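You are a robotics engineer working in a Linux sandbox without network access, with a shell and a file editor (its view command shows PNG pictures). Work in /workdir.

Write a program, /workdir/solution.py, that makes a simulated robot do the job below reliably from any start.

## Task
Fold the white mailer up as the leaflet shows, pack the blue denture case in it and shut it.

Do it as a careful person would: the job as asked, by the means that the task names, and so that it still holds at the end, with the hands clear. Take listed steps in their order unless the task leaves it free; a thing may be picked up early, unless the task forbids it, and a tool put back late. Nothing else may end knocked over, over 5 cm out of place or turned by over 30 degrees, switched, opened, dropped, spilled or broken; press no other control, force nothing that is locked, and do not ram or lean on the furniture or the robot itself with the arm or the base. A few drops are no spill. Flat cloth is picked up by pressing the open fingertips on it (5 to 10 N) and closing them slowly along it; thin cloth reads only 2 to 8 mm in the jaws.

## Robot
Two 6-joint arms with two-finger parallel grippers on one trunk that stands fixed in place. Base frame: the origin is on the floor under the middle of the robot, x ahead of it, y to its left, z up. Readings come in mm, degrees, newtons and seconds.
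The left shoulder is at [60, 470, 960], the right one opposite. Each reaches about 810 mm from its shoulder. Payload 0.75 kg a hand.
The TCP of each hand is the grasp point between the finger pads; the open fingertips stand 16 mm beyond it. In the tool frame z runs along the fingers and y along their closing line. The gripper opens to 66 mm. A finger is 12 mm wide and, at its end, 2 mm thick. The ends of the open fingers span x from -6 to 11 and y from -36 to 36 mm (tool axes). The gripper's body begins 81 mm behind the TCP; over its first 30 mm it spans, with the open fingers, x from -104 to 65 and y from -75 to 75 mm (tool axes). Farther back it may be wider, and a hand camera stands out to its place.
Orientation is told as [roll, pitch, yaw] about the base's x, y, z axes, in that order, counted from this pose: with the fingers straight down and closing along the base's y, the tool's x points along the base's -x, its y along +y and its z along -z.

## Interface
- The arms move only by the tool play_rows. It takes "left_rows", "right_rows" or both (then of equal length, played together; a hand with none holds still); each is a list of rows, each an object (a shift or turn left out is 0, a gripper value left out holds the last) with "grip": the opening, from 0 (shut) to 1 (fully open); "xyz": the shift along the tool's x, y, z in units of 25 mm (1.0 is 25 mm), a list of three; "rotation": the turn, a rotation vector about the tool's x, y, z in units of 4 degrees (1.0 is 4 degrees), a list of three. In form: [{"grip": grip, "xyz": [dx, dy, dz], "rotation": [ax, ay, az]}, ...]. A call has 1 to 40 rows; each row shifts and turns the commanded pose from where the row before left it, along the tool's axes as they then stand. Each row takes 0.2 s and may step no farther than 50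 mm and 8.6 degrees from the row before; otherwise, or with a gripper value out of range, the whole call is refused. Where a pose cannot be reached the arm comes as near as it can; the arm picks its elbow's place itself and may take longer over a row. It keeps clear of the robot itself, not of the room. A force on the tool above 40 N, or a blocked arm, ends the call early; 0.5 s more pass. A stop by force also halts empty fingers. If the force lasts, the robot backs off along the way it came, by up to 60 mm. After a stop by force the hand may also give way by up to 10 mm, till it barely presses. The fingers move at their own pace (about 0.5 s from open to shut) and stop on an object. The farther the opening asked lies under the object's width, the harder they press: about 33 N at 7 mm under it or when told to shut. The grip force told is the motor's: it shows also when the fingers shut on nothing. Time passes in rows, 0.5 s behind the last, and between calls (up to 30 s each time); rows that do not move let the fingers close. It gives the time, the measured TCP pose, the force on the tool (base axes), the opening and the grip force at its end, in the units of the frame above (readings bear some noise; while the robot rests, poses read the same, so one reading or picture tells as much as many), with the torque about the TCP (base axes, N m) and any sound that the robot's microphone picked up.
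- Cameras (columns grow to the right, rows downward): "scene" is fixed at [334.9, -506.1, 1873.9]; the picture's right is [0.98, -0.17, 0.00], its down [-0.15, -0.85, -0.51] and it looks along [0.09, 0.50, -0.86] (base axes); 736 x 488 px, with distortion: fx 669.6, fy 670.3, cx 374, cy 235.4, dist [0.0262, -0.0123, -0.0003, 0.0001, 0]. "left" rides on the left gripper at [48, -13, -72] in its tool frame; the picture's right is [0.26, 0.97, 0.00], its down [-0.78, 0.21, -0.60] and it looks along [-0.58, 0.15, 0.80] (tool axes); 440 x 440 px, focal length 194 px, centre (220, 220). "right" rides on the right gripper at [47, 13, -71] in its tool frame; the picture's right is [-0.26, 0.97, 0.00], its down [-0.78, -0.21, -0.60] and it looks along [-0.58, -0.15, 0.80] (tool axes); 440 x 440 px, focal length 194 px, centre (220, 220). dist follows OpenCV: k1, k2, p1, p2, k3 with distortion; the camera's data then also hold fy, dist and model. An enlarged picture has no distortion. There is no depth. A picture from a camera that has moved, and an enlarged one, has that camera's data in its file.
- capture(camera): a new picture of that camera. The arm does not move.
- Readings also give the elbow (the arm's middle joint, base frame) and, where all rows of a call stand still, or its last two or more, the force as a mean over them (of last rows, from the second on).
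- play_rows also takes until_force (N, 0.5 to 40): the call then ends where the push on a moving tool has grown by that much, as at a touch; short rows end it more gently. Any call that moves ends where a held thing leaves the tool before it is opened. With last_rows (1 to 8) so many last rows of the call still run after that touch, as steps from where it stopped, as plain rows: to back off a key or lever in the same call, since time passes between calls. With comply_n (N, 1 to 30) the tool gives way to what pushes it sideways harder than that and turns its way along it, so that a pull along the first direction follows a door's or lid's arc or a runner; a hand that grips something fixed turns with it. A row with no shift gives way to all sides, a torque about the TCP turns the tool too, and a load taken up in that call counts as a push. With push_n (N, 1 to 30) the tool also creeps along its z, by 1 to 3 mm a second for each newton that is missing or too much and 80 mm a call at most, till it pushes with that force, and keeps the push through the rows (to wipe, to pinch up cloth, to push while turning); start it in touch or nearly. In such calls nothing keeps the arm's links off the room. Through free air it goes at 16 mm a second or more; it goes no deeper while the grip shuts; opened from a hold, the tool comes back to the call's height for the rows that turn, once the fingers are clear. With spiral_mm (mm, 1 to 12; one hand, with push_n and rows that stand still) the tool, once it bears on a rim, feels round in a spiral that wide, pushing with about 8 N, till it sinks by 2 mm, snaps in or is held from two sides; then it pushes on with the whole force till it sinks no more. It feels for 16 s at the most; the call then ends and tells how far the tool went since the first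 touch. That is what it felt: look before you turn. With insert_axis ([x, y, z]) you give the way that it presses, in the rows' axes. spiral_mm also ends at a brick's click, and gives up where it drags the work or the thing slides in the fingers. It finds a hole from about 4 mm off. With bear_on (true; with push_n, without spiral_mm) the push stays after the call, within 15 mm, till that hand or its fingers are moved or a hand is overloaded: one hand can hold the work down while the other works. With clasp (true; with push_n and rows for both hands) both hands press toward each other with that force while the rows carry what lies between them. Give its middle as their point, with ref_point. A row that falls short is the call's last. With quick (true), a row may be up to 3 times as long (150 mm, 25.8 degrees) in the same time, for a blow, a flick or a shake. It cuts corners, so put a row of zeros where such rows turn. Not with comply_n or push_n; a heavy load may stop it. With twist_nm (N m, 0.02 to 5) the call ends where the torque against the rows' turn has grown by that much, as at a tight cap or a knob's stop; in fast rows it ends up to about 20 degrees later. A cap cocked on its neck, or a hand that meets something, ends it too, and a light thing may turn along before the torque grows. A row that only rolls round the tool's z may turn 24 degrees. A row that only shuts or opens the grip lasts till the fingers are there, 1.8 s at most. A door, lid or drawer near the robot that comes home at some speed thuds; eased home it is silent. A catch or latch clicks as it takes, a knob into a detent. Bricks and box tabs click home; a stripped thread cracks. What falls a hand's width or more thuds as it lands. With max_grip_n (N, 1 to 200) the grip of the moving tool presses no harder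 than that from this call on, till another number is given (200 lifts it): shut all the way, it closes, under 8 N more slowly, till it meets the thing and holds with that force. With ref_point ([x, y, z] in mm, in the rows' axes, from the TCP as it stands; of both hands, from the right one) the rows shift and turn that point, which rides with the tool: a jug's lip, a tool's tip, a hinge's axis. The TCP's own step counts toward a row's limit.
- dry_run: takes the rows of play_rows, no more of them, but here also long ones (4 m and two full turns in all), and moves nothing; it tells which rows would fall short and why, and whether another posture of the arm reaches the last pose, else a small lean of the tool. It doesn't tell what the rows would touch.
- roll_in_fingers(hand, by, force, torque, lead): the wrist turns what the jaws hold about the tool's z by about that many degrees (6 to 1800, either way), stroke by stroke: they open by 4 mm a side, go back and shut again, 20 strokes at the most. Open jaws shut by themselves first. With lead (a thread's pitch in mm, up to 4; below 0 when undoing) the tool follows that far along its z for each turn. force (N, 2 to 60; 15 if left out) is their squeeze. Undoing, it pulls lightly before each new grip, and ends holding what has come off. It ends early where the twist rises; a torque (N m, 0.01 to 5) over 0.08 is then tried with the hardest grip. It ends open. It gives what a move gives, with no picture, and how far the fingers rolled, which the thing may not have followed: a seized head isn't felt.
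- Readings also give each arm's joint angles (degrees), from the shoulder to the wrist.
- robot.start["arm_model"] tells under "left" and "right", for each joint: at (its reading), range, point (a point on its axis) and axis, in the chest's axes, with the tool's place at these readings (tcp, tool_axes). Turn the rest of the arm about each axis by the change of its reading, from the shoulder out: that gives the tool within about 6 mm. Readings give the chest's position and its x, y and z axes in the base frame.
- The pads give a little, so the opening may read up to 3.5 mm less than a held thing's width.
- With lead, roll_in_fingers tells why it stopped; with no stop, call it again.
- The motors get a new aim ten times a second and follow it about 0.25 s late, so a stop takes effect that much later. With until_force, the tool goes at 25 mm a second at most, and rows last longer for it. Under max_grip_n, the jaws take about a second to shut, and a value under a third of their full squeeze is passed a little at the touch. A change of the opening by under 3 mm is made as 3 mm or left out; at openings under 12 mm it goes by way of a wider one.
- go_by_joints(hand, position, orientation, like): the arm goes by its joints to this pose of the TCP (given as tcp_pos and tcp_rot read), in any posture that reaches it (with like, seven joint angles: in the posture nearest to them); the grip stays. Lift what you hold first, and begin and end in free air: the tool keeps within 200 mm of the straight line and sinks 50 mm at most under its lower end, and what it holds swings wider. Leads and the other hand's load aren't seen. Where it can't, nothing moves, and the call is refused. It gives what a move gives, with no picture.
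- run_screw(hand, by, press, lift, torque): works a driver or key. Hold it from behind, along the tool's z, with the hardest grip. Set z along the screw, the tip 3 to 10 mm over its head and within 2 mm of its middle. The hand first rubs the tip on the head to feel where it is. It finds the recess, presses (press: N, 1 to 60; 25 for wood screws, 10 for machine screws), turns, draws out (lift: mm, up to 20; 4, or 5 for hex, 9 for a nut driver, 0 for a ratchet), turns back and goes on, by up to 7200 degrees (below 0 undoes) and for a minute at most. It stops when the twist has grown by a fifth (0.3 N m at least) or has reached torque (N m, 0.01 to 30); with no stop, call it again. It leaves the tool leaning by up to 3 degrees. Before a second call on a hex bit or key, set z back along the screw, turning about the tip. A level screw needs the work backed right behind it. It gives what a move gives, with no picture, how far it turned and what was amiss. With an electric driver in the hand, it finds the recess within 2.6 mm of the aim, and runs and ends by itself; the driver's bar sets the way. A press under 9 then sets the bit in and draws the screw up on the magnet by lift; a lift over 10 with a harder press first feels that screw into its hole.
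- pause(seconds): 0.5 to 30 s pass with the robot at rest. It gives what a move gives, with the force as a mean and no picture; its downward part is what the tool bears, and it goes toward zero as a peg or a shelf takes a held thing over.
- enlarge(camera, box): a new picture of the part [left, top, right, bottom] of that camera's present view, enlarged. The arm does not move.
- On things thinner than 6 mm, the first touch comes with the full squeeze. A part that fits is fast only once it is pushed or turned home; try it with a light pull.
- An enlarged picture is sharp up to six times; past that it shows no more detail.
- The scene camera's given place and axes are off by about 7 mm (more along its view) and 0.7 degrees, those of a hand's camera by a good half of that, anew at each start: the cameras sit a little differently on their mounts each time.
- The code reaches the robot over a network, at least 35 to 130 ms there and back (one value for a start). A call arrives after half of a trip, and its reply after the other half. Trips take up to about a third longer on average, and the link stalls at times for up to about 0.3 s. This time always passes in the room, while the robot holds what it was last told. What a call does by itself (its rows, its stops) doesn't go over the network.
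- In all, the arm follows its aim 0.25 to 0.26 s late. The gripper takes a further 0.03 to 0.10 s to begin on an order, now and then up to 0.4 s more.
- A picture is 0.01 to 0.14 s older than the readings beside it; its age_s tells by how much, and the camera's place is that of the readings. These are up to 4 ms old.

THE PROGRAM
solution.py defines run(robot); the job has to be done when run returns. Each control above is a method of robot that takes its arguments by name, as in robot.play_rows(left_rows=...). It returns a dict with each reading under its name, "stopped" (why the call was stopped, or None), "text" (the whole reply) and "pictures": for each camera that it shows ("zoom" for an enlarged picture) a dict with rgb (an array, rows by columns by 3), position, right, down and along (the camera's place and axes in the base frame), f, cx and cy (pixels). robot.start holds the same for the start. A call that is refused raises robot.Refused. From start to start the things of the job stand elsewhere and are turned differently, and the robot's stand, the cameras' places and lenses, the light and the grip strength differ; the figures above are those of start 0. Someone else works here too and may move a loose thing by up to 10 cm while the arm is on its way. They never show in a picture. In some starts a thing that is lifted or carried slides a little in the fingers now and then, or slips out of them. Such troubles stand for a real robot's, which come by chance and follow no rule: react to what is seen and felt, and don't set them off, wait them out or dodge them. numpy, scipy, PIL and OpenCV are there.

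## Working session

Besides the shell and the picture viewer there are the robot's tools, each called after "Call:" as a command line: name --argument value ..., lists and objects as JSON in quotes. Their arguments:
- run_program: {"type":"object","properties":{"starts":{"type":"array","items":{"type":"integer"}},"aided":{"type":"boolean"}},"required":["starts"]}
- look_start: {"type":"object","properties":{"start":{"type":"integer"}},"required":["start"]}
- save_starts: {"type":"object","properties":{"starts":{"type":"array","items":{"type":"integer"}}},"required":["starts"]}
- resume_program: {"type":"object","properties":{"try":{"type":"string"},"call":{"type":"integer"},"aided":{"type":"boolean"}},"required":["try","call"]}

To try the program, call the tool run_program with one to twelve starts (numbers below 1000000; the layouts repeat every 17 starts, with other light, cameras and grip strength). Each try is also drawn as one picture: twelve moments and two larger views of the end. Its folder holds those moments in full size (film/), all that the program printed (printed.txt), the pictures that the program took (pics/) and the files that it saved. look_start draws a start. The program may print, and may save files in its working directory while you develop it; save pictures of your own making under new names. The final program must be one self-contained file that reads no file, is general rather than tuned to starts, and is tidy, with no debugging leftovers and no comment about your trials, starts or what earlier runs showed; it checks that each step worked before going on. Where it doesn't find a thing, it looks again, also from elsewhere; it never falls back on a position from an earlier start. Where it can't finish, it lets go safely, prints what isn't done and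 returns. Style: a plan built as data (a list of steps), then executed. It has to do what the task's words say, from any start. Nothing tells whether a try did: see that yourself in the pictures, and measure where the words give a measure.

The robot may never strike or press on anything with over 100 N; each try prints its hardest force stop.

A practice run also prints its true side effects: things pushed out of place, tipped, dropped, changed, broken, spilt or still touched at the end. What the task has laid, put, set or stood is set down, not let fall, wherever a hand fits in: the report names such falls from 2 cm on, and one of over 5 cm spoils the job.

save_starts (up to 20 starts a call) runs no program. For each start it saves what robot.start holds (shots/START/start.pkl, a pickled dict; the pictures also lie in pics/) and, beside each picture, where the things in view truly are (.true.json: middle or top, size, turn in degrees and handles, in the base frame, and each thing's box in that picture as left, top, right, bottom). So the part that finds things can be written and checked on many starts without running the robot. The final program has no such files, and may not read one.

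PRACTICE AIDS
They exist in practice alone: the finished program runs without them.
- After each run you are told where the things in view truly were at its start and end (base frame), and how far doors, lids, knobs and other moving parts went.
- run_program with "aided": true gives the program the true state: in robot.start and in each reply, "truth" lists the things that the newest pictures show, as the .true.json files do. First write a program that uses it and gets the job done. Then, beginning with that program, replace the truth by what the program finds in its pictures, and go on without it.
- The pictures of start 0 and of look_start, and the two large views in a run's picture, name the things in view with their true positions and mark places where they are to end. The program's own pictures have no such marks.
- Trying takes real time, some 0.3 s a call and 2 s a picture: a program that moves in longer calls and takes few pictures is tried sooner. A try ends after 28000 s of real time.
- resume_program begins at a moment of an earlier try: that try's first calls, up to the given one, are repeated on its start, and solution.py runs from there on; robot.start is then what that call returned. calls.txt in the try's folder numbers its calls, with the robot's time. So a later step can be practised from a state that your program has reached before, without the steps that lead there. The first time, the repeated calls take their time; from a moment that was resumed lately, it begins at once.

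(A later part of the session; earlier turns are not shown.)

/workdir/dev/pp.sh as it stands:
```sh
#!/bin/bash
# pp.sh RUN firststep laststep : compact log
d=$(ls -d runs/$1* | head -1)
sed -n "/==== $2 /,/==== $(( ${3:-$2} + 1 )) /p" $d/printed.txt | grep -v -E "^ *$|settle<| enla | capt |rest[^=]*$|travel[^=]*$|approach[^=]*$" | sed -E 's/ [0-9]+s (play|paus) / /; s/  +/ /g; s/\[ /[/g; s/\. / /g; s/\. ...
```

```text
truly, parts that move: white mailer left lid wing turns from 90 (shut) to 0 (open) degrees: 0 at the start, 0 to 152.6 on the way, 90.5 at the end; white mailer left back ear turns from 90 (shut) to 0 (open) degrees: 0 at the start, -8 to 148.9 on the way, 89.4 at the end; white mailer lid turns from 90 (shut) to 0 (open) degrees: -0 at the start, -21.9 to 91.5 on the way, 91.4 at the end; white mailer left wall top turns from 90 (shut) to 0 (open) degrees: -0 at the start, -0 to 94.5 on the way, 94.1 at the end; white mailer left outer wall turns from 90 (shut) to 0 (open) degrees: -0 at the start, -0 to 90.6 on the way, 89.5 at the end; white mailer left inner wall turns from 90 (shut) to 0 (open) degrees: -0 at the start, -0 to 111 on the way, 85.1 at the end; white mailer back wall turns from 90 (shut) to 0 (open) degrees: -0 at the start, -0 to 140 on the way, 91.2 at the end; white mailer tuck flap turns from 90 (shut) to 0 (open) degrees: -0 at the start, -0 to 120.1 on the way, 88.1 at the end
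                                                                                                                                                                                                                                                                                                                                                                                                                                                                                                                                                                                                                                                                                                                                                                                                                                                                                                                                                                                                                                                                                                                                                                                                                                                                                                                                                                                                                                                                                                                                                                                                                                                                                                                                                                                                                                                                                                                                                                                                                                                                                                                                                                                                                                                                                                                                                                                                                        
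0@0 1@2 2@55 3@58 4@75(4,4) 5@119 6@151 7@177 8@209 9@230 10@242 11@293 12@345 13@401 14@451 15@489(15,9,15) 16@560 17@584(9,17) 18@630 19@665 | calls 702 t 1189 cpu 74 |

start 27: the program ran to its end; ended at 1244 s after 711 calls; force stops 0; side effects: none; picture: runs/062_start27/film.png
truly, at the start (base frame, mm): white mailer middle [429.0, 57.0, 741.0], turned -40.0 degrees; blue denture case middle [570.0, -127.0, 754.0], turned 92.0 degrees; white mailer inside top [431.0, 60.0, 743.0], turned -40.0 degrees; white mailer left back ear middle [404.0, 178.0, 741.0], turned to 0.0 degrees (shut 90.0, open 0.0); white mailer left outer wall middle [348.0, 125.0, 741.0], turned to -0.0 degrees (shut 90.0, open 0.0); white mailer left wall top middle [325.0, 144.0, 741.0], turned to 0.0 degrees (shut 90.0, open 0.0); white mailer left inner wall middle [303.0, 163.0, 741.0], turned to 0.0 degrees (shut 90.0, open 0.0); white mailer back wall middle [479.0, 117.0, 741.0], turned to -0.0 degrees (shut 90.0, open 0.0); white mailer left lid wing middle [463.0, 231.0, 741.0], turned to 0.0 degrees (shut 90.0, open 0.0); white mailer left front ear middle [305.0, 61.0, 741.0], turned to -0.0 degrees (shut 90.0, open 0.0); white mailer lid middle [528.0, 175.0, 741.0], turned to -0.0 degrees (shut 90.0, open 0.0); white mailer front wall middle [379.0, -2.0, 741.0], turned to 0.0 degrees (shut 90.0, open 0.0); white mailer right back ear middle [552.0, 53.0, 741.0], turned to 0.0 degrees (shut 90.0, open 0.0); white mailer right outer wall middle [509.0, -11.0, 741.0], turned to -0.0 degrees (shut 90.0, open 0.0); white mailer tuck flap middle [575.0, 231.0, 741.0], turned to -0.0 degrees (shut 90.0, open 0.0); white mailer right lid wing middle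 [594.0, 120.0, 741.0], turned to 0.0 degrees (shut 90.0, open 0.0)
truly, at the end (base frame, mm): white mailer middle [388.0, 52.0, 741.0], turned -80.0 degrees; blue denture case middle [388.0, 57.0, 757.0], turned -178.0 degrees; leaflet middle [621.0, 400.0, 873.0], turned -53.0 degrees; white mailer left wall top middle [374.0, 126.0, 794.0], turned to 94.2 degrees (shut 90.0, open 0.0); white mailer left outer wall middle [373.0, 130.0, 768.0], turned to 89.5 degrees (shut 90.0, open 0.0); white mailer left back ear middle [402.0, 131.0, 766.0], turned to 89.4 degrees (shut 90.0, open 0.0); white mailer left lid wing middle [376.0, 118.0, 773.0], turned to 90.3 degrees (shut 90.0, open 0.0); white mailer left inner wall middle [375.0, 123.0, 768.0], turned to 85.0 degrees (shut 90.0, open 0.0); white mailer left front ear middle [345.0, 121.0, 767.0], turned to 89.4 degrees (shut 90.0, open 0.0); white mailer right wall top middle [401.0, -22.0, 794.0], turned to 94.0 degrees (shut 90.0, open 0.0); white mailer right front ear middle [372.0, -27.0, 767.0], turned to 89.5 degrees (shut 90.0, open 0.0); white mailer right outer wall middle [402.0, -25.0, 768.0], turned to 89.5 degrees (shut 90.0, open 0.0)
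truly, parts that move: white mailer left back ear turns from 90 (shut) to 0 (open) degrees: 0 at the start, -7.5 to 147.9 on the way, 89.4 at the end; white mailer left outer wall turns from 90 (shut) to 0 (open) degrees: -0 at the start, -0 to 90.8 on the way, 89.5 at the end; white mailer left wall top turns from 90 (shut) to 0 (open) degrees: 0 at the start, 0 to 95.1 on the way, 94.2 at the end; white mailer left inner wall turns from 90 (shut) to 0 (open) degrees: 0 at the start, 0 to 110.3 on the way, 85 at the end; white mailer back wall turns from 90 (shut) to 0 (open) degrees: -0 at the start, -0 to 139.8 on the way, 91.1 at the end; white mailer left lid wing turns from 90 (shut) to 0 (open) degrees: 0 at the start, 0 to 152 on the way, 90.3 at the end; white mailer left front ear turns from 90 (shut) to 0 (open) degrees: -0 at the start, -1.8 to 159.1 on the way, 89.4 at the end; white mailer lid turns from 90 (shut) to 0 (open) degrees: -0 at the start, -22.5 to 91.5 on the way, 91.4 at the end
                                                                                                                                                                                                                                                                                                                                                                                                                                                                                                                                                                                                                                                                                                                                                                                                                                                                                                                                                                                                                                                                                                                                                                                                                                                                                                                                                                                                                                 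                                                                                                                                                                                                                                                                                                                                                                                                                                                                                                                                                                                                                                                                                                                                                                                                                                                                                                                                                                                                
0@0 1@2 2@55 3@58 4@74(4,4) 5@113 6@148 7@174 8@206 9@229 10@241 11@290 12@340 13@395 14@443 15@482 16@513 17@574(9,17) 18@632 19@675 | calls 711 t 1244 cpu 76 |

start 28: the program ran to its end; ended at 1302 s after 843 calls; force stops 0; side effects: none; picture: runs/062_start28/film.png
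truly, at the start (base frame, mm): white mailer middle [406.0, 127.0, 741.0], turned -64.0 degrees; blue denture case middle [633.0, 64.0, 754.0], turned 108.0 degrees; white mailer inside top [409.0, 129.0, 743.0], turned -64.0 degrees; white mailer right front ear middle [379.0, 6.0, 741.0], turned to -0.0 degrees (shut 90.0, open 0.0); white mailer right inner wall middle [477.0, -20.0, 741.0], turned to -0.0 degrees (shut 90.0, open 0.0); white mailer right wall top middle [464.0, 6.0, 741.0], turned to -0.0 degrees (shut 90.0, open 0.0); white mailer right outer wall middle [451.0, 33.0, 741.0], turned to -0.0 degrees (shut 90.0, open 0.0); white mailer left back ear middle [432.0, 248.0, 741.0], turned to 0.0 degrees (shut 90.0, open 0.0); white mailer left lid wing middle [508.0, 272.0, 741.0], turned to 0.0 degrees (shut 90.0, open 0.0); white mailer front wall middle [336.0, 93.0, 741.0], turned to 0.0 degrees (shut 90.0, open 0.0); white mailer left wall top middle [347.0, 249.0, 741.0], turned to -0.0 degrees (shut 90.0, open 0.0); white mailer left inner wall middle [334.0, 275.0, 741.0], turned to -0.0 degrees (shut 90.0, open 0.0); white mailer left outer wall middle [360.0, 222.0, 741.0], turned to -0.0 degrees (shut 90.0, open 0.0); leaflet middle [697.0, 324.0, 873.0], turned -54.0 degrees; white mailer lid middle [545.0, 194.0, 741.0], turned to -0.0 degrees (shut 90.0, open 0.0); white mailer back wall middle [476.0, 161.0, 741.0], turned to -0.0 degrees (shut 90.0, open 0.0)
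truly, at the end (base frame, mm): white mailer middle [385.0, 56.0, 741.0], turned -79.0 degrees; blue denture case middle [379.0, 51.0, 757.0], turned 180.0 degrees; white mailer inside top [389.0, 56.0, 743.0], turned -79.0 degrees; white mailer left lid wing middle [427.0, 152.0, 845.0], turned to 3.3 degrees (shut 90.0, open 0.0); white mailer tuck flap middle [435.0, 66.0, 906.0], turned to 64.6 degrees (shut 90.0, open 0.0); white mailer left wall top middle [371.0, 129.0, 794.0], turned to 94.1 degrees (shut 90.0, open 0.0); white mailer left outer wall middle [370.0, 133.0, 768.0], turned to 89.5 degrees (shut 90.0, open 0.0); white mailer left front ear middle [342.0, 124.0, 767.0], turned to 89.4 degrees (shut 90.0, open 0.0); white mailer left inner wall middle [371.0, 126.0, 768.0], turned to 85.1 degrees (shut 90.0, open 0.0); white mailer left back ear middle [400.0, 135.0, 767.0], turned to 89.4 degrees (shut 90.0, open 0.0); white mailer lid middle [445.0, 67.0, 844.0], turned to -9.6 degrees (shut 90.0, open 0.0); white mailer right lid wing middle [462.0, -17.0, 844.0], turned to 0.0 degrees (shut 90.0, open 0.0); white mailer front wall middle [335.0, 46.0, 768.0], turned to 89.5 degrees (shut 90.0, open 0.0); white mailer back wall middle [436.0, 66.0, 768.0], turned to 89.4 degrees (shut 90.0, open 0.0); white mailer right wall top middle [400.0, -18.0, 794.0], turned to 94.0 degrees (shut 90.0, open 0.0); leaflet middle [697.0, 324.0, 873.0], turned -54.0 degrees
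truly, parts that move: white mailer right front ear turns from 90 (shut) to 0 (open) degrees: -0 at the start, -3.4 to 157.2 on the way, 89.4 at the end; white mailer right inner wall turns from 90 (shut) to 0 (open) degrees: -0 at the start, -0 to 110.3 on the way, 85.2 at the end; white mailer right wall top turns from 90 (shut) to 0 (open) degrees: -0 at the start, -0.2 to 98.4 on the way, 94 at the end; white mailer right outer wall turns from 90 (shut) to 0 (open) degrees: -0 at the start, -0 to 90.5 on the way, 89.5 at the end; white mailer left back ear turns from 90 (shut) to 0 (open) degrees: 0 at the start, -6.7 to 147.7 on the way, 89.4 at the end; white mailer left lid wing turns from 90 (shut) to 0 (open) degrees: 0 at the start, 0 to 14.5 on the way, 3.3 at the end; white mailer front wall turns from 90 (shut) to 0 (open) degrees: 0 at the start, 0 to 136.2 on the way, 89.5 at the end; white mailer left wall top turns from 90 (shut) to 0 (open) degrees: -0 at the start, -0 to 94.9 on the way, 94.1 at the end
                                                                                                                                                                                                                                                                                                                                                                                                                                                                                                                                                                                                                                                                                                                                                                                                                                                                                                                                                                                                                                                                                                                                                                                                                                                                                                                                                                                                                 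                                                                                                                                                                                                                                                                                                                                                                                                                                                                                                                                                                                                                                                                                                                                                                                                                                                                                                                                          
0@0 1@2 2@57 3@60 4@76(4,4) 5@116 6@150 7@176 8@209 9@232 10@244 11@295 12@345 13@401 14@452 15@492(15,15) 16@539 17@606(9,16,16,16,16,16) FAILED fold the left wing: could not turn the case along the box | calls 843 t 1301 cpu 82 |

start 30: the program ran to its end; ended at 1412 s after 855 calls; force stops 0; side effects: none; picture: runs/062_start30/film.png
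truly, at the start (base frame, mm): white mailer middle [308.0, 107.0, 741.0], turned -17.0 degrees; blue denture case middle [566.0, 18.0, 754.0], turned 72.0 degrees; white mailer inside top [309.0, 111.0, 743.0], turned -17.0 degrees; white mailer lid middle [352.0, 255.0, 741.0], turned to -0.0 degrees (shut 90.0, open 0.0); white mailer tuck flap middle [373.0, 325.0, 741.0], turned to -0.0 degrees (shut 90.0, open 0.0); white mailer right lid wing middle [435.0, 231.0, 741.0], turned to 0.0 degrees (shut 90.0, open 0.0); white mailer back wall middle [330.0, 182.0, 741.0], turned to -0.0 degrees (shut 90.0, open 0.0); white mailer left lid wing middle [270.0, 281.0, 741.0], turned to 0.0 degrees (shut 90.0, open 0.0); white mailer right back ear middle [423.0, 153.0, 741.0], turned to 0.0 degrees (shut 90.0, open 0.0); white mailer left back ear middle [237.0, 209.0, 741.0], turned to 0.0 degrees (shut 90.0, open 0.0); white mailer right outer wall middle [409.0, 77.0, 741.0], turned to -0.0 degrees (shut 90.0, open 0.0); white mailer left outer wall middle [207.0, 138.0, 741.0], turned to -0.0 degrees (shut 90.0, open 0.0); white mailer right wall top middle [437.0, 69.0, 741.0], turned to -0.0 degrees (shut 90.0, open 0.0); white mailer left wall top middle [179.0, 146.0, 741.0], turned to -0.0 degrees (shut 90.0, open 0.0); white mailer right inner wall middle [465.0, 60.0, 741.0], turned to -0.0 degrees (shut 90.0, open 0.0); leaflet middle [571.0, 487.0, 873.0], turned -47.0 degrees
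truly, at the end (base frame, mm): white mailer middle [381.0, 47.0, 741.0], turned -81.0 degrees; blue denture case middle [380.0, 49.0, 757.0], turned 178.0 degrees; white mailer inside top [385.0, 48.0, 743.0], turned -81.0 degrees; white mailer left wall top middle [370.0, 121.0, 794.0], turned to 92.6 degrees (shut 90.0, open 0.0); leaflet middle [571.0, 487.0, 873.0], turned -47.0 degrees; white mailer left outer wall middle [369.0, 125.0, 768.0], turned to 89.5 degrees (shut 90.0, open 0.0); white mailer left lid wing middle [372.0, 113.0, 773.0], turned to 90.5 degrees (shut 90.0, open 0.0); white mailer left front ear middle [341.0, 117.0, 767.0], turned to 89.4 degrees (shut 90.0, open 0.0); white mailer left inner wall middle [371.0, 118.0, 769.0], turned to 86.6 degrees (shut 90.0, open 0.0); white mailer lid middle [382.0, 47.0, 792.0], turned to 91.2 degrees (shut 90.0, open 0.0); white mailer front wall middle [330.0, 39.0, 768.0], turned to 89.2 degrees (shut 90.0, open 0.0); white mailer tuck flap middle [333.0, 40.0, 767.0], turned to 88.3 degrees (shut 90.0, open 0.0); white mailer back wall middle [432.0, 55.0, 768.0], turned to 91.3 degrees (shut 90.0, open 0.0)
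truly, parts that move: white mailer lid turns from 90 (shut) to 0 (open) degrees: -0 at the start, -22.1 to 91.4 on the way, 91.2 at the end; white mailer tuck flap turns from 90 (shut) to 0 (open) degrees: -0 at the start, -0 to 121.2 on the way, 88.3 at the end; white mailer right lid wing turns from 90 (shut) to 0 (open) degrees: 0 at the start, 0 to 153.1 on the way, 90.8 at the end; white mailer back wall turns from 90 (shut) to 0 (open) degrees: -0 at the start, -0 to 139.4 on the way, 91.3 at the end; white mailer left lid wing turns from 90 (shut) to 0 (open) degrees: 0 at the start, 0 to 152.5 on the way, 90.5 at the end; white mailer right back ear turns from 90 (shut) to 0 (open) degrees: 0 at the start, -6.7 to 153.5 on the way, 89.4 at the end; white mailer left back ear turns from 90 (shut) to 0 (open) degrees: 0 at the start, -6.7 to 149.5 on the way, 89.4 at the end; white mailer right outer wall turns from 90 (shut) to 0 (open) degrees: -0 at the start, -0 to 90.5 on the way, 89.5 at the end
                                                                                                                                                                                                                                                                                                                                                                                                                                                                                                                                                                                                                                                                                                                                                                                                                                                                                                                                                                                                                                                                                                                                                                                                                                                                                                                                                                                                                               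                                                                                                                                                                                                                                                                                                                                                                                                                                                                                                                                                                                                                                                                                                                                                                                                                                                                                                                                                                              
0@0 1@2 2@57 3@60(3,3) 4@85(4,4) 5@123 6@156 7@181 8@212 9@233 10@246 11@296 12@346 13@403 14@450 15@487(15,9,15,15) 16@576(16,9,16) 17@699 18@760 19@818 | calls 855 t 1412 cpu 89 |

start 33: the program ran to its end; ended at 1361 s after 769 calls; force stops 0; side effects: none; picture: runs/062_start33/film.png
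truly, at the start (base frame, mm): white mailer middle [307.0, 134.0, 741.0], turned -51.0 degrees; blue denture case middle [498.0, 41.0, 754.0], turned -58.0 degrees; white mailer inside top [310.0, 136.0, 743.0], turned -51.0 degrees; white mailer left lid wing middle [374.0, 298.0, 741.0], turned to 0.0 degrees (shut 90.0, open 0.0); white mailer lid middle [427.0, 230.0, 741.0], turned to -0.0 degrees (shut 90.0, open 0.0); white mailer tuck flap middle [484.0, 276.0, 741.0], turned to -0.0 degrees (shut 90.0, open 0.0); white mailer left back ear middle [306.0, 258.0, 741.0], turned to 0.0 degrees (shut 90.0, open 0.0); leaflet middle [622.0, 383.0, 873.0], turned -49.0 degrees; white mailer back wall middle [368.0, 183.0, 741.0], turned to -0.0 degrees (shut 90.0, open 0.0); white mailer right front ear middle [308.0, 10.0, 741.0], turned to -0.0 degrees (shut 90.0, open 0.0); white mailer left outer wall middle [241.0, 216.0, 741.0], turned to -0.0 degrees (shut 90.0, open 0.0); white mailer left wall top middle [222.0, 239.0, 741.0], turned to -0.0 degrees (shut 90.0, open 0.0); white mailer right lid wing middle [482.0, 163.0, 741.0], turned to 0.0 degrees (shut 90.0, open 0.0); white mailer left inner wall middle [204.0, 262.0, 741.0], turned to -0.0 degrees (shut 90.0, open 0.0); white mailer right outer wall middle [372.0, 52.0, 741.0], turned to -0.0 degrees (shut 90.0, open 0.0); white mailer right wall top middle [391.0, 28.0, 741.0], turned to -0.0 degrees (shut 90.0, open 0.0)
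truly, at the end (base frame, mm): white mailer middle [383.0, 50.0, 741.0], turned -78.0 degrees; blue denture case middle [384.0, 55.0, 757.0], turned 5.0 degrees; white mailer inside top [387.0, 51.0, 743.0], turned -78.0 degrees; leaflet middle [622.0, 383.0, 873.0], turned -49.0 degrees; white mailer left wall top middle [368.0, 124.0, 794.0], turned to 92.7 degrees (shut 90.0, open 0.0); white mailer left outer wall middle [367.0, 127.0, 768.0], turned to 89.5 degrees (shut 90.0, open 0.0); white mailer left lid wing middle [370.0, 116.0, 773.0], turned to 90.0 degrees (shut 90.0, open 0.0); white mailer left inner wall middle [368.0, 120.0, 768.0], turned to 86.6 degrees (shut 90.0, open 0.0); white mailer left front ear middle [339.0, 118.0, 767.0], turned to 89.4 degrees (shut 90.0, open 0.0); white mailer right wall top middle [398.0, -24.0, 794.0], turned to 94.1 degrees (shut 90.0, open 0.0); white mailer right front ear middle [369.0, -29.0, 767.0], turned to 89.4 degrees (shut 90.0, open 0.0); white mailer right outer wall middle [398.0, -27.0, 768.0], turned to 89.5 degrees (shut 90.0, open 0.0); white mailer right inner wall middle [397.0, -20.0, 768.0], turned to 85.1 degrees (shut 90.0, open 0.0); white mailer right lid wing middle [397.0, -15.0, 773.0], turned to 91.0 degrees (shut 90.0, open 0.0); flask bottom middle [576.0, -146.0, 754.0], turned -45.0 degrees
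truly, parts that move: white mailer left lid wing turns from 90 (shut) to 0 (open) degrees: 0 at the start, 0 to 151.4 on the way, 90 at the end; white mailer lid turns from 90 (shut) to 0 (open) degrees: -0 at the start, -22.4 to 91.3 on the way, 91.2 at the end; white mailer tuck flap turns from 90 (shut) to 0 (open) degrees: -0 at the start, -0.5 to 125.8 on the way, 88.3 at the end; white mailer left back ear turns from 90 (shut) to 0 (open) degrees: 0 at the start, -6.8 to 147.6 on the way, 89.4 at the end; white mailer back wall turns from 90 (shut) to 0 (open) degrees: -0 at the start, -0 to 139.5 on the way, 91.2 at the end; white mailer right front ear turns from 90 (shut) to 0 (open) degrees: -0 at the start, -2.3 to 155.2 on the way, 89.4 at the end; white mailer left outer wall turns from 90 (shut) to 0 (open) degrees: -0 at the start, -0 to 90.6 on the way, 89.5 at the end; white mailer left wall top turns from 90 (shut) to 0 (open) degrees: -0 at the start, -0 to 95.2 on the way, 92.7 at the end
                                                                                                                                                                                                                                                                                                                                                                                                                                                                                                                                                                                                                                                                                                                                                                                                                                                                                                                                                                                                                                                                                                                                                                                                                                                                                                                                                                                                                              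                                                                                                                                                                                                                                                                                                                                                                                                                                                                                                                                                                                                                                                                                                                                                                                                                                                                                                                                                                                       
0@0 1@2 2@55 3@58 4@73(4,4) 5@111 6@145 7@171 8@203 9@225 10@237 11@288 12@338 13@395 14@444 15@483(15,9,15) 16@550(16,9,16) 17@622 18@677 19@732 | calls 769 t 1361 cpu 82 |
```

```bash
cd /workdir && dev/pp.sh 062_start23 18 18 | cut -c1-190 | head -120
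```

```text
==== 18 fold the right wing at call 626
 -- act 18 fold the right wing
 track err [0.5 0.4] 0.1 {} q0.45 0.7
[635] lean<fold_wing l:e[-1.4 0.4 0.8] F[-0 1 13] w30 
[636] lean<fold_wing l:e[-2.1 0.3 0.7] F[3 4 18] w30 C=(399,60,757,179,0)
[637] lean<fold_wing l:e[-2.6 0.8 0.8] F[6 5 25] w30 
 track err [0.5 0.5] 0.2 {} q0.40 2.0
[644] follow<fold_wing r:e[-1.3 -0.6 1.6] F[-3 9 -1] l:e[-2.8 0.9 1 ] F[6 7 24] w29 
[645] follow<fold_wing r:e[-0.8 -1.3 0.1] F[-3 9 -2] l:e[-2.8 0.9 1 ] F[7 7 25] w29 lid=-1 back=90 rw=7
[646] follow<fold_wing r:e[-0.9 -1.6 -0.7] F[-3 9 -3] l:e[-2.8 0.9 1 ] F[5 7 26] w29 lid=3 lbe=90 back=91 rw=15
[647] follow<fold_wing r:e[1.1 -0.1 1.5] F[-1 8 1] l:e[-2.8 0.7 0.9] F[6 6 25] w29 lid=9 lbe=89 back=92 rw=20
[648] follow<fold_wing r:e[-1.5 -0.8 0.8] F[-0 7 -2] l:e[-2.9 0.7 0.9] F[6 6 25] w29 rw=41
[649] follow<fold_wing r:e[-1.1 1.3 0.2] F[1 6 2] l:e[-2.9 0.7 0.9] F[6 6 25] w29 lid=8 back=91 rw=50
[650] follow<fold_wing r:e[4.2 4.9 0.4] F[1 7 -2] l:e[-2.9 0.7 0.9] F[5 6 25] w29 rw=49 C=(398,60,757,179,0)
[651] follow<fold_wing r:e[8.1 7.8 -0.3] F[4 7 1] l:e[-3.2 0.5 0.7] F[4 5 26] w29 lid=9 back=92 rw=48
[652] follow<fold_wing r:e[11.1 9.1 -0.8] F[7 1 -0] l:e[-3.3 0.3 0.7] F[4 4 27] w30 lid=11 rw=53
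[653] follow<fold_wing r:e[9.7 8.4 1.3] F[7 0 2] l:e[-4.3 -1.5 0.8] F[3 3 29] w30 lid=14 lbe=90 rw=35 M=(396,64,741,-80,0) C=(396,61,757,179,0)
[654] follow<fold_wing r:e[9.6 7 0.6] F[12 -3 3] l:e[-4.7 -1.1 0.7] F[2 4 29] w30 lid=15 rw=38
[655] follow<fold_wing r:e[6.8 7.7 0.8] F[12 -2 3] l:e[-4.7 -1.1 0.7] F[3 4 29] w30 rw=40 C=(396,62,757,179,0)
[656] follow<fold_wing r:e[4.9 9.2 2.2] F[10 4 2] l:e[-4.8 -1.6 0.5] F[1 3 28] w30 lbe=89 rw=41
[657] wait<fold_wing rw=40 M=(395,64,741,-80,0) C=(395,62,757,179,0)
[658] fold_wing r:e[-0.9 2.4 1.6] F[-2 4 -2] l:e[-4.8 -1.9 0.8] F[2 3 28] w30 lid=6 back=91 rw=31 M=(395,64,741,-81,0)
[659] withdraw<fold_wing r:e[0.9 1.5 -0.3] F[-1 5 -2] l:e[-4.8 -1.8 0.8] F[2 3 28] w30 lid=4
[661] withdraw<leave_case l:e[-2 2.9 0.8] F[4 1 -1] w30 tuck=59 lid=2 M=(395,64,741,-80,0) C=(396,62,757,178,0)
[662] rest<withdraw rw=26
 track err [0.2 -0.1] -0.6 {'lid': 1, 'rw': 3} q0.44 1.6
 -- act 18 fold the right wing
 track err [0.2 -0.1] -0.7 {} q0.44 0.6
[670] lean<fold_wing l:e[0.9 -0.3 1 ] F[-0 1 8] w30 
[671] lean<fold_wing l:e[0.6 0.2 0.9] F[0 2 16] w30 
[672] lean<fold_wing l:e[0.4 0.5 0.6] F[1 4 24] w30 
 track err [0.2 -0.3] -0.6 {'tuck': 10} q0.39 1.9
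[678] follow<fold_wing r:e[-2.2 2 1.3] F[-3 7 -2] l:e[0.4 0.5 0.8] F[1 3 24] w30 
[679] follow<fold_wing r:e[-7.7 -4.1 4.3] F[-4 7 -3] l:e[0.4 0.5 0.8] F[1 3 23] w30 
[680] follow<fold_wing r:e[-3.7 0 3.4] F[-3 5 -2] l:e[0.4 0.5 0.8] F[1 4 23] w30 
[681] follow<fold_wing r:e[-1.4 3.6 3.3] F[-1 7 -3] l:e[0.4 0.5 0.8] F[-0 3 23] w30 lid=3 rw=36
[682] follow<fold_wing r:e[0.2 5.2 4.1] F[-1 6 0] l:e[0.2 0.5 0.8] F[1 3 23] w30 lid=4 rw=45
[683] follow<fold_wing r:e[1.8 7.9 3.5] F[-1 7 -2] l:e[0.2 0.5 0.8] F[0 3 24] w30 lid=5 rw=49
[684] follow<fold_wing r:e[4.4 10.6 3.8] F[1 6 -2] l:e[0.2 0.5 0.8] F[1 3 24] w30 lid=8 rw=48
[685] follow<fold_wing r:e[7.2 11.8 4.8] F[4 0 -2] l:e[0.4 0.6 1 ] F[1 3 24] w30 lid=10 rbe=90 rw=50
[686] follow<fold_wing r:e[8.4 13.9 4.3] F[6 0 1] l:e[0.4 0.5 1 ] F[1 2 25] w30 lid=13 back=92 rw=35
[687] follow<fold_wing r:e[10.7 11.8 3 ] F[11 -3 2] l:e[-0.3 0.3 0.9] F[-1 1 25] w30 rw=39 M=(394,65,741,-80,0)
[688] follow<fold_wing r:e[9.5 11.4 3.4] F[12 -0 3] l:e[-1.4 0.2 0.8] F[-2 -0 27] w30 rw=43 M=(394,66,741,-80,0) C=(396,64,757,179,0)
[689] follow<fold_wing r:e[9.5 10.9 3.8] F[14 -1 5] l:e[-1.4 0.3 0.8] F[-3 0 27] w30 rw=44
[690] follow<fold_wing r:e[8.6 10.9 3.2] F[14 3 5] l:e[-1.7 0.2 0.7] F[-3 -1 28] w30 M=(394,67,741,-80,0) C=(395,64,757,178,0)
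[691] wait<fold_wing lid=14 rw=42 M=(393,67,741,-81,0) C=(394,64,757,178,0)
[692] fold_wing r:e[-0.6 4.4 2.4] F[-3 6 -2] l:e[-2.3 -0.9 0.2] F[-4 0 27] w30 lid=6 back=91 rw=32
[693] withdraw<fold_wing r:e[-0.3 3.3 4.7] F[-2 5 -2] l:e[-2.3 -0.9 0.2] F[-2 1 27] w30 lid=4 rbe=89
[694] rest<withdraw l:e[-2.3 -0.9 0.2] F[-3 1 28] w30 lid=3
[695] withdraw<leave_case l:e[2 2.8 2.4] F[3 1 -3] w30 lid=2 M=(394,67,741,-80,0) C=(399,62,757,177,0)
[696] rest<withdraw rw=26
 track err [0.3 2.2] -0.3 {'lid': 2, 'rw': 7} q0.42 1.5
 -- act 18 fold the right wing
 track err [0.3 2.2] -0.3 {} q0.42 0.6
[704] lean<fold_wing l:e[-0.4 -0.3 0.4] F[0 -0 13] w30 
[705] lean<fold_wing l:e[-1 0 0.8] F[4 3 16] w29 
[706] lean<fold_wing l:e[-1.6 0.2 1 ] F[5 7 24] w29 C=(399,63,757,178,0)
 track err [0.3 2 ] -0.2 {} q0.38 1.9
[711] follow<fold_wing r:e[-1.3 -0.6 -0.1] F[-2 8 -2] l:e[-1.5 0.2 1 ] F[4 5 23] w29 
[712] follow<fold_wing r:e[-7.2 -6.2 0.9] F[-2 6 -2] l:e[-1.5 0.2 1 ] F[4 5 24] w29 
[713] follow<fold_wing r:e[-3.6 -3.4 -0.8] F[-2 6 -1] l:e[-1.5 0.2 1 ] F[4 5 23] w29 rw=28 C=(398,63,757,178,0)
[714] follow<fold_wing r:e[-0.9 0.6 0.3] F[-2 6 -3] l:e[-1.5 0.5 1 ] F[4 5 23] w29 lid=3 rw=36
[715] follow<fold_wing r:e[1.3 2.4 0.4] F[-0 6 -2] l:e[-1.5 0.5 1 ] F[3 5 23] w29 lid=4 rw=45
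[716] follow<fold_wing r:e[3.7 4.5 1.2] F[-1 7 -1] l:e[-1.5 0.5 1 ] F[3 4 23] w29 lid=5 rw=48
[717] follow<fold_wing r:e[6.6 7 0.3] F[1 6 0] l:e[-1.5 0.1 1 ] F[3 5 24] w29 lid=7 rw=49
[718] follow<fold_wing r:e[7.9 9.8 0.4] F[3 6 -3] l:e[-1.8 -0 1 ] F[4 3 25] w29 lid=10 rbe=90 rw=50
[719] follow<fold_wing r:e[12.3 9.8 -0.6] F[8 -1 2] l:e[-2.1 -0.2 0.9] F[2 3 25] w30 rw=52 M=(394,68,741,-80,0)
[720] follow<fold_wing r:e[10.6 8.3 -0 ] F[12 -4 4] l:e[-4.1 -1.4 0.5] F[-0 2 28] w30 lid=12 rbe=89 rw=40 M=(392,70,741,-81,0) C=(396,65,757,177,0)
[721] follow<fold_wing r:e[11.5 8 -1.2] F[13 -2 3] l:e[-4.3 -1.5 0.7] F[-1 1 29] w30 lid=11 rw=43
[722] follow<fold_wing r:e[9.1 8.4 -0.8] F[12 -2 3] l:e[-4.6 -1.4 0.7] F[-0 -0 30] w30 lid=12 rbe=90 rw=44 C=(396,66,757,177,0)
[723] follow<fold_wing r:e[8.4 9.4 -0.4] F[16 -1 3] l:e[-4.7 -1.5 0.7] F[-2 1 30] w30 back=92
[724] wait<fold_wing rw=43 M=(391,71,741,-81,0) C=(395,66,757,177,0)
[725] fold_wing r:e[0.1 2.3 0.5] F[-3 4 -2] l:e[-5.1 -2.5 0.8] F[0 1 29] w30 lid=5 back=91 rw=30
[726] withdraw<fold_wing r:e[1.8 1.3 -0.7] F[-2 5 -2] l:e[-5 -2.5 0.8] F[-1 2 29] w30 lid=3 rbe=89
[728] withdraw<leave_case l:e[0.6 2.5 -0.7] F[4 2 -2] w30 tuck=57 lid=1 M=(390,71,741,-81,0) C=(400,65,757,175,0)
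[729] rest<withdraw rw=27
 track err [0.5 0.2] -0.2 {'lid': 0, 'rw': 5} q0.44 1.6
 -- act 16 turn the case along the box
 track err [0.5 0.3] -0.2 {} q0.43 0.6
[737] turn_case l:e[0.3 -0.7 -0.4] F[-6 -2 1] w66 front=89 lid=-1 back=90 M=(403,66,742,-71,1) C=(416,62,757,-174,1)
[739] turn_case l:e[4.5 2.4 10 ] F[-1 -0 11] w66 front=90 M=(404,65,741,-71,0)
[740] turn_case l:e[4.5 2 7.3] F[2 -1 12] w19 front=89 lid=0 C=(419,61,757,177,0)
turn the case along the box: the case is not in the fingers
[741] attempt<let_go l:e[3.5 1.9 2.4] F[2 1 -1] w41 lid=1 M=(408,64,741,-74,0) C=(425,56,757,-175,0)
[742] withdraw<attempt l:e[0.8 0.3 -3.3] F[-0 1 -3] w41 lw=93 lid=-1 li=86 lt=93 M=(472,11,836,-68,30) C=(436,28,831,-150,30)
[743] rest<attempt tuck=53 rw=26 M=(329,465,974,4,33) C=(301,437,967,-76,33)
[744] 1301s go_b jump<attempt M=(274,582,508,38,85) C=(257,592,475,-133,86) >> ['heard: thud']
[745] rest<attempt M=(362,546,1,-49,0) C=(376,519,17,-139,0) >> ['heard: thud']
[746] 1302s go_b jump<attempt 
turn the case along the box: the mailer is not to be seen
[751] 1309s go_b jump<attempt 
[753] 1311s go_b jump<attempt 
turn the case along the box: the mailer is not to be seen
[758] 1317s go_b jump<attempt 
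[760] 1319s go_b jump<attempt 
turn the case along the box: the mailer is not to be seen
[765] 1325s go_b jump<attempt 
[767] 1327s go_b jump<attempt 
turn the case along the box: the mailer is not to be seen
[772] 1334s go_b jump<attempt 
[774] 1335s go_b jump<attempt 
turn the case along the box: the mailer is not to be seen
[779] 1342s go_b jump<attempt 
[781] 1343s go_b jump<attempt 
0@0 1@2 2@56 3@59 4@75(4,4) 5@113 6@147 7@175 8@207 9@231 10@243 11@295 12@347 13@406 14@456 15@499(15,15) 16@539(16,9,16) 17@594 18@626(18,18,18,16) FAILED fold the right wing: could not tu
```

View /workdir/runs/062_start23/film.png

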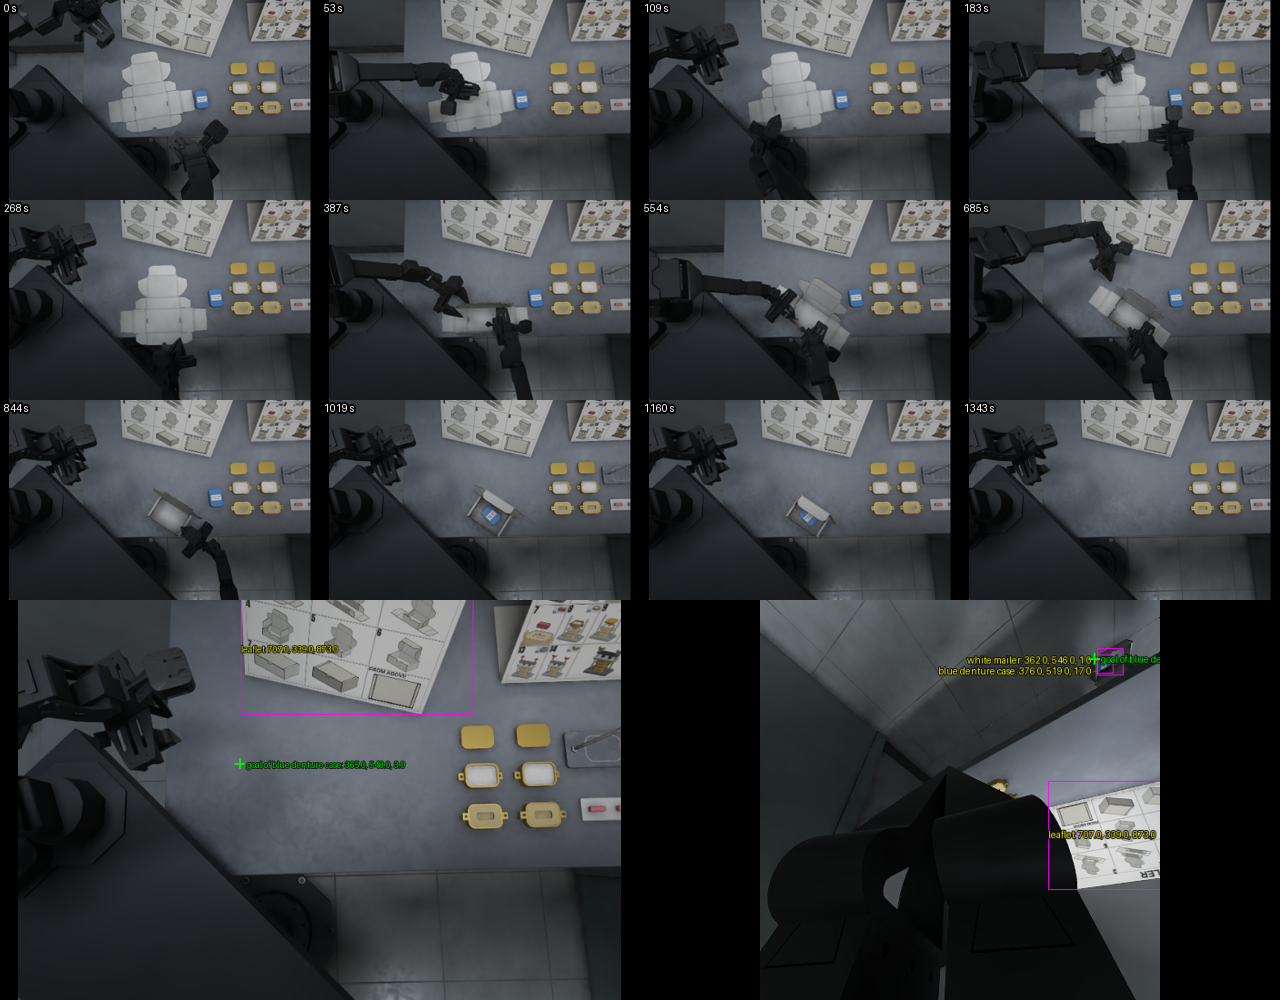

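```bash
cd /workdir && dev/pp.sh 062_start24 18 18 l | cut -c1-150 | head -75; echo; dev/pp.sh 062_start29 18 18 l | cut -c1-150 | head -30;  dev/pp.sh 062_start27 18 18 l | cut -c1-150 | head -30
```

```text
==== 18 fold the right wing at call 630
 -- act 16 turn the case along the box
 track err [-0.1 -0.6] 0.4 {} q0.45 0.6
[639] turn_case C=(394,54,757,-2,0)
[643] turn_case M=(393,52,742,-80,0) C=(393,53,757,-2,0)
[644] turn_case lid=-7 front=90 M=(393,51,741,-79,0) C=(391,53,757,-1,0)
[645] follow<turn_case M=(395,44,741,-77,0) C=(394,47,759,4,1)
[646] follow<turn_case lid=-8 M=(402,37,741,-72,0) C=(400,42,758,11,1)
[647] follow<turn_case M=(405,35,741,-69,0) C=(401,42,758,18,2)
[648] follow<turn_case M=(408,35,741,-68,0) C=(402,44,758,20,2)
[649] follow<turn_case 
[650] turn_case C=(402,44,758,20,1)
[651] turn_case lw=90 lid=-10 M=(405,35,741,-67,0) C=(400,44,757,20,0)
[652] turn_case lid=-8 M=(404,34,741,-67,0) C=(399,43,757,21,0)
[653] withdraw<turn_case tuck=65
 track err [-0.3 -0.6] 0.4 {} q0.45 2.0
 -- act 9 set the mailer between the hands
 track err [-0.4 -0.5] 0.6 {} q0.38 2.0
[663] grip<carry_to r:e[-0.7 1.8 -1.3] F[3 -5 1] w26 
[664] grip<carry_to r:e[-1 2.6 -1.5] F[2 -3 2] w2 lid=-7 M=(406,36,742,-67,0) C=(401,44,757,21,0)
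 track err [0.3 -0.4] 0.6 {} q0.44 0.6
[666] carry<carry_to r:e[-1.7 3.5 -0.8] F[1 -2 1] w2 M=(390,57,743,-80,1) C=(387,66,758,8,1)
[667] ungrip<carry_to r:e[-2.4 2.7 -0.7] F[4 -2 1] w24 M=(390,56,741,-80,0) C=(386,66,757,8,0)
[668] withdraw<ungrip r:e[-2.5 3.3 -0.9] F[-4 4 -1] w24 
 track err [-0.1 -0.7] 0.8 {} q0.46 0.6
 -- act 18 fold the right wing
 track err [-0.2 -0.6] 0.8 {} q0.46 0.6
[677] lean<fold_wing 
[678] lean<fold_wing 
[679] lean<fold_wing 
 track err [-0 -0.7] 1.0 {} q0.42 0.5
[685] follow<fold_wing r:e[-1.8 0.5 0.3] F[-3 7 -2] 
[686] follow<fold_wing r:e[-1 -1.7 -0.2] F[-2 8 -3] back=90 lid=-2 rw=8
[687] follow<fold_wing r:e[-0.9 -2.2 -0.4] F[-2 9 -3] back=91 lid=2 rw=16
[688] follow<fold_wing r:e[1 1.1 1.7] F[-1 8 -3] back=92 lid=7 rw=21
[689] follow<fold_wing r:e[-0.7 0.7 1.5] F[0 7 -0] lid=9 rbe=90 rw=38
[690] follow<fold_wing r:e[-1.2 0.3 -0.4] F[0 6 1] rw=49
[691] follow<fold_wing r:e[4.1 4 0 ] F[0 6 0] back=91 lid=8
[692] follow<fold_wing r:e[8.4 7.5 0.2] F[2 8 0] back=92 lid=10 rw=48
[693] follow<fold_wing r:e[10.4 8.9 -0.2] F[9 -1 3] lid=12 rw=52
[694] follow<fold_wing r:e[10 10.9 0.4] F[9 2 2] lid=15 tuck=62 rw=36 M=(389,56,741,-80,0)
[695] follow<fold_wing r:e[11.6 8.2 0.8] F[13 -2 4] tuck=60 rw=38 M=(389,57,741,-80,0)
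[696] follow<fold_wing r:e[9.6 7.3 -0.1] F[13 -1 4] lid=16 tuck=57 rw=40 C=(386,67,757,8,0)
[697] follow<fold_wing r:e[7.8 8.6 0 ] F[17 -1 5] 
[698] wait<fold_wing rw=39 M=(388,57,741,-80,0) C=(385,67,757,7,0)
[699] fold_wing r:e[-0.1 1.7 1.3] F[-3 5 -3] back=91 lid=8 rw=31 C=(384,67,757,7,0)
[700] withdraw<fold_wing r:e[-1.1 2 0.8] F[-2 4 -1] lid=4 rbe=89
[702] withdraw<leave_case C=(385,64,757,7,0)
[703] rest<withdraw rw=26
 track err [-1.1 -0.7] -0.0 {'lid': 2, 'tuck': 10, 'rw': 1} q0.43 1.6
 -- act 18 fold the right wing
 track err [-1.2 -0.7] -0.0 {} q0.44 0.6
[711] lean<fold_wing 
[712] lean<fold_wing 
[713] lean<fold_wing 
 track err [-0.8 -0.5] -0.2 {} q0.44 0.6
[719] follow<fold_wing r:e[-1.3 -0.7 1.9] F[-2 7 -3] 
[720] follow<fold_wing r:e[-8.3 -6 1.7] F[-2 6 -1] 
[721] follow<fold_wing r:e[-2.3 -2.1 0.6] F[-2 7 -1] rw=27
[722] follow<fold_wing r:e[0.7 1.6 0.1] F[-1 5 -2] rw=36
[723] follow<fold_wing r:e[1.2 2 0.1] F[-1 7 -2] lid=5 rw=47
[724] follow<fold_wing r:e[4.1 4.5 0.6] F[1 6 -0] lid=6 rw=49
[725] follow<fold_wing r:e[6.8 7.2 0.1] F[0 7 0] lid=9
[726] follow<fold_wing r:e[8.9 8.5 0.4] F[6 1 -2] back=92 lid=12 rbe=90 rw=50
[727] follow<fold_wing r:e[11 10.9 -0.6] F[9 -0 1] lid=15 rw=41
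[728] follow<fold_wing r:e[11.7 9.6 -0 ] F[13 -3 3] rw=38 M=(387,57,741,-80,0)
[729] follow<fold_wing r:e[9.5 9.5 -0.4] F[13 0 4] rw=40 M=(387,58,741,-80,0)
[730] follow<fold_wing r:e[10 8.2 1.2] F[14 0 3] lid=16 rw=42
[731] follow<fold_wing r:e[8.5 8.9 0.7] F[15 -1 4] C=(384,65,757,7,0)
[732] wait<fold_wing rw=41 M=(386,59,741,-81,0) C=(384,65,757,6,0)
[733] fold_wing r:e[-0.6 3.9 2.4] F[-2 5 -2] back=91 lid=7 rw=31 M=(386,58,741,-81,0) C=(383,65,757,6,0)
[734] withdraw<fold_wing r:e[0.9 2.2 2.1] F[-2 3 -2] lid=4 rbe=89 rw=26
[736] withdraw<leave_case C=(384,62,757,5,0)
 track err [-0.6 -0.5] 0.4 {'lid': 2, 'rw': 1} q0.46 1.6
 -- act 18 fold the right wing

==== 18 fold the right wing at call 630
 -- act 18 fold the right wing
 track err [-0.1 -0.1] 1.0 {} q0.45 0.6
[637] lean<fold_wing 
[638] lean<fold_wing 
[639] lean<fold_wing 
 track err [-0.1 -0.4] 1.0 {} q0.39 2.1
[646] follow<fold_wing r:e[-0.8 -0.4 0.6] F[-3 7 -2] 
[647] follow<fold_wing r:e[-0.4 -1.8 -0.1] F[-1 8 -2] lid=-3 back=90 rw=9
[648] follow<fold_wing r:e[-0.4 -2.3 -0.8] F[-2 8 -3] lid=2 back=92 rw=17 rbe=90 front=90
[649] follow<fold_wing r:e[-0.8 -1.5 -0.6] F[-1 7 -0] lid=3 rw=31 rbe=89
[650] follow<fold_wing r:e[-2.8 0.2 0.8] F[0 7 -1] lid=1 back=91 rw=49
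[651] follow<fold_wing r:e[2.5 3 0 ] F[1 7 -0] 
[652] follow<fold_wing r:e[-1.4 0.8 0.7] F[1 6 -3] rw=75
[653] follow<fold_wing r:e[-2.6 -1 0.9] F[-0 5 -2] lid=-4 rw=94
[654] follow<fold_wing r:e[1.3 0.9 0.6] F[4 -3 1] lid=-5 rw=104
[655] follow<fold_wing r:e[2 -0.3 -2 ] F[5 -6 1] lid=-8 back=90 rw=118
[656] follow<fold_wing r:e[2.1 -0.1 -0.4] F[4 -5 2] lid=-10 back=89 rw=133
[657] follow<fold_wing r:e[1.9 -0.5 -2.3] F[4 -7 1] lid=-12 rw=151
[658] follow<fold_wing r:e[0.7 1 -0.5] F[3 -5 2] rw=153
[659] wait<fold_wing back=88 rw=155
[660] fold_wing r:e[-2.5 -0.2 0.8] F[-2 5 -2] lid=-6 back=89 rw=92
[661] withdraw<fold_wing r:e[-0.3 -0.6 0.2] F[-1 5 -1] 
[663] withdraw<leave_case C=(397,43,757,-171,0)
 track err [-0.8 0.5] 0.6 {'lid': 0, 'rw': -4} q0.45 1.6
==== 19 shut the lid at call 665
==== 18 fold the right wing at call 632
[635] locate_case<is_packed 
 track err [-0.8 0 ] 0.4 {} q0.45 0.6
[641] locate_case<is_packed 
 -- act 18 fold the right wing
 track err [-0.8 0.2] 0.4 {} q0.44 0.7
[649] lean<fold_wing 
[650] lean<fold_wing 
[651] lean<fold_wing C=(391,54,757,-178,0)
 track err [-0.8 -0.1] 0.5 {} q0.40 2.1
[656] follow<fold_wing r:e[-0.3 2.6 1.4] F[-3 8 -2] 
[657] follow<fold_wing r:e[-0.4 -0.5 0.1] F[-1 7 -2] back=90 lid=-4 rw=8
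[658] follow<fold_wing r:e[-0.4 0.2 -0.3] F[-2 8 -2] back=91 lid=0 rw=16
[659] follow<fold_wing r:e[-0.4 1 1.4] F[-0 8 0] rw=30 C=(390,54,757,-179,0)
[660] follow<fold_wing r:e[-2.6 -0.4 2.3] F[-0 7 -2] rw=49
[661] follow<fold_wing r:e[1.1 2.8 1.3] F[0 8 0] rw=52
[662] follow<fold_wing r:e[-1.2 -0.2 0.3] F[-1 7 -3] rw=75
[663] follow<fold_wing r:e[-1.8 -1.3 1.1] F[-0 6 -2] lid=-5 rw=92
[664] follow<fold_wing r:e[2.7 1.7 0.3] F[4 -3 1] lid=-7 rw=100
[665] follow<fold_wing r:e[1.2 -0.4 -1.6] F[5 -5 2] back=90 lid=-9 rw=118
[666] follow<fold_wing r:e[2.5 0.5 -1.5] F[5 -5 2] back=89 lid=-12 rw=132
[667] follow<fold_wing r:e[1.3 0.5 -0.4] F[4 -6 2] lid=-13 rw=149
[668] follow<fold_wing r:e[0.7 1.2 0.2] F[3 -4 2] rw=150
[669] wait<fold_wing rw=152 C=(390,55,757,-179,0)
[670] fold_wing r:e[0.1 2.9 1.4] F[-3 5 -3] lid=-8 rw=90
[671] withdraw<fold_wing r:e[0.6 4.3 1.2] F[-2 5 -2] 
[673] withdraw<leave_case C=(390,54,757,-179,0)
 track err [-1 -0.5] 0.2 {'lid': 0, 'rw': 0} q0.46 1.6
==== 19 shut the lid at call 675
```

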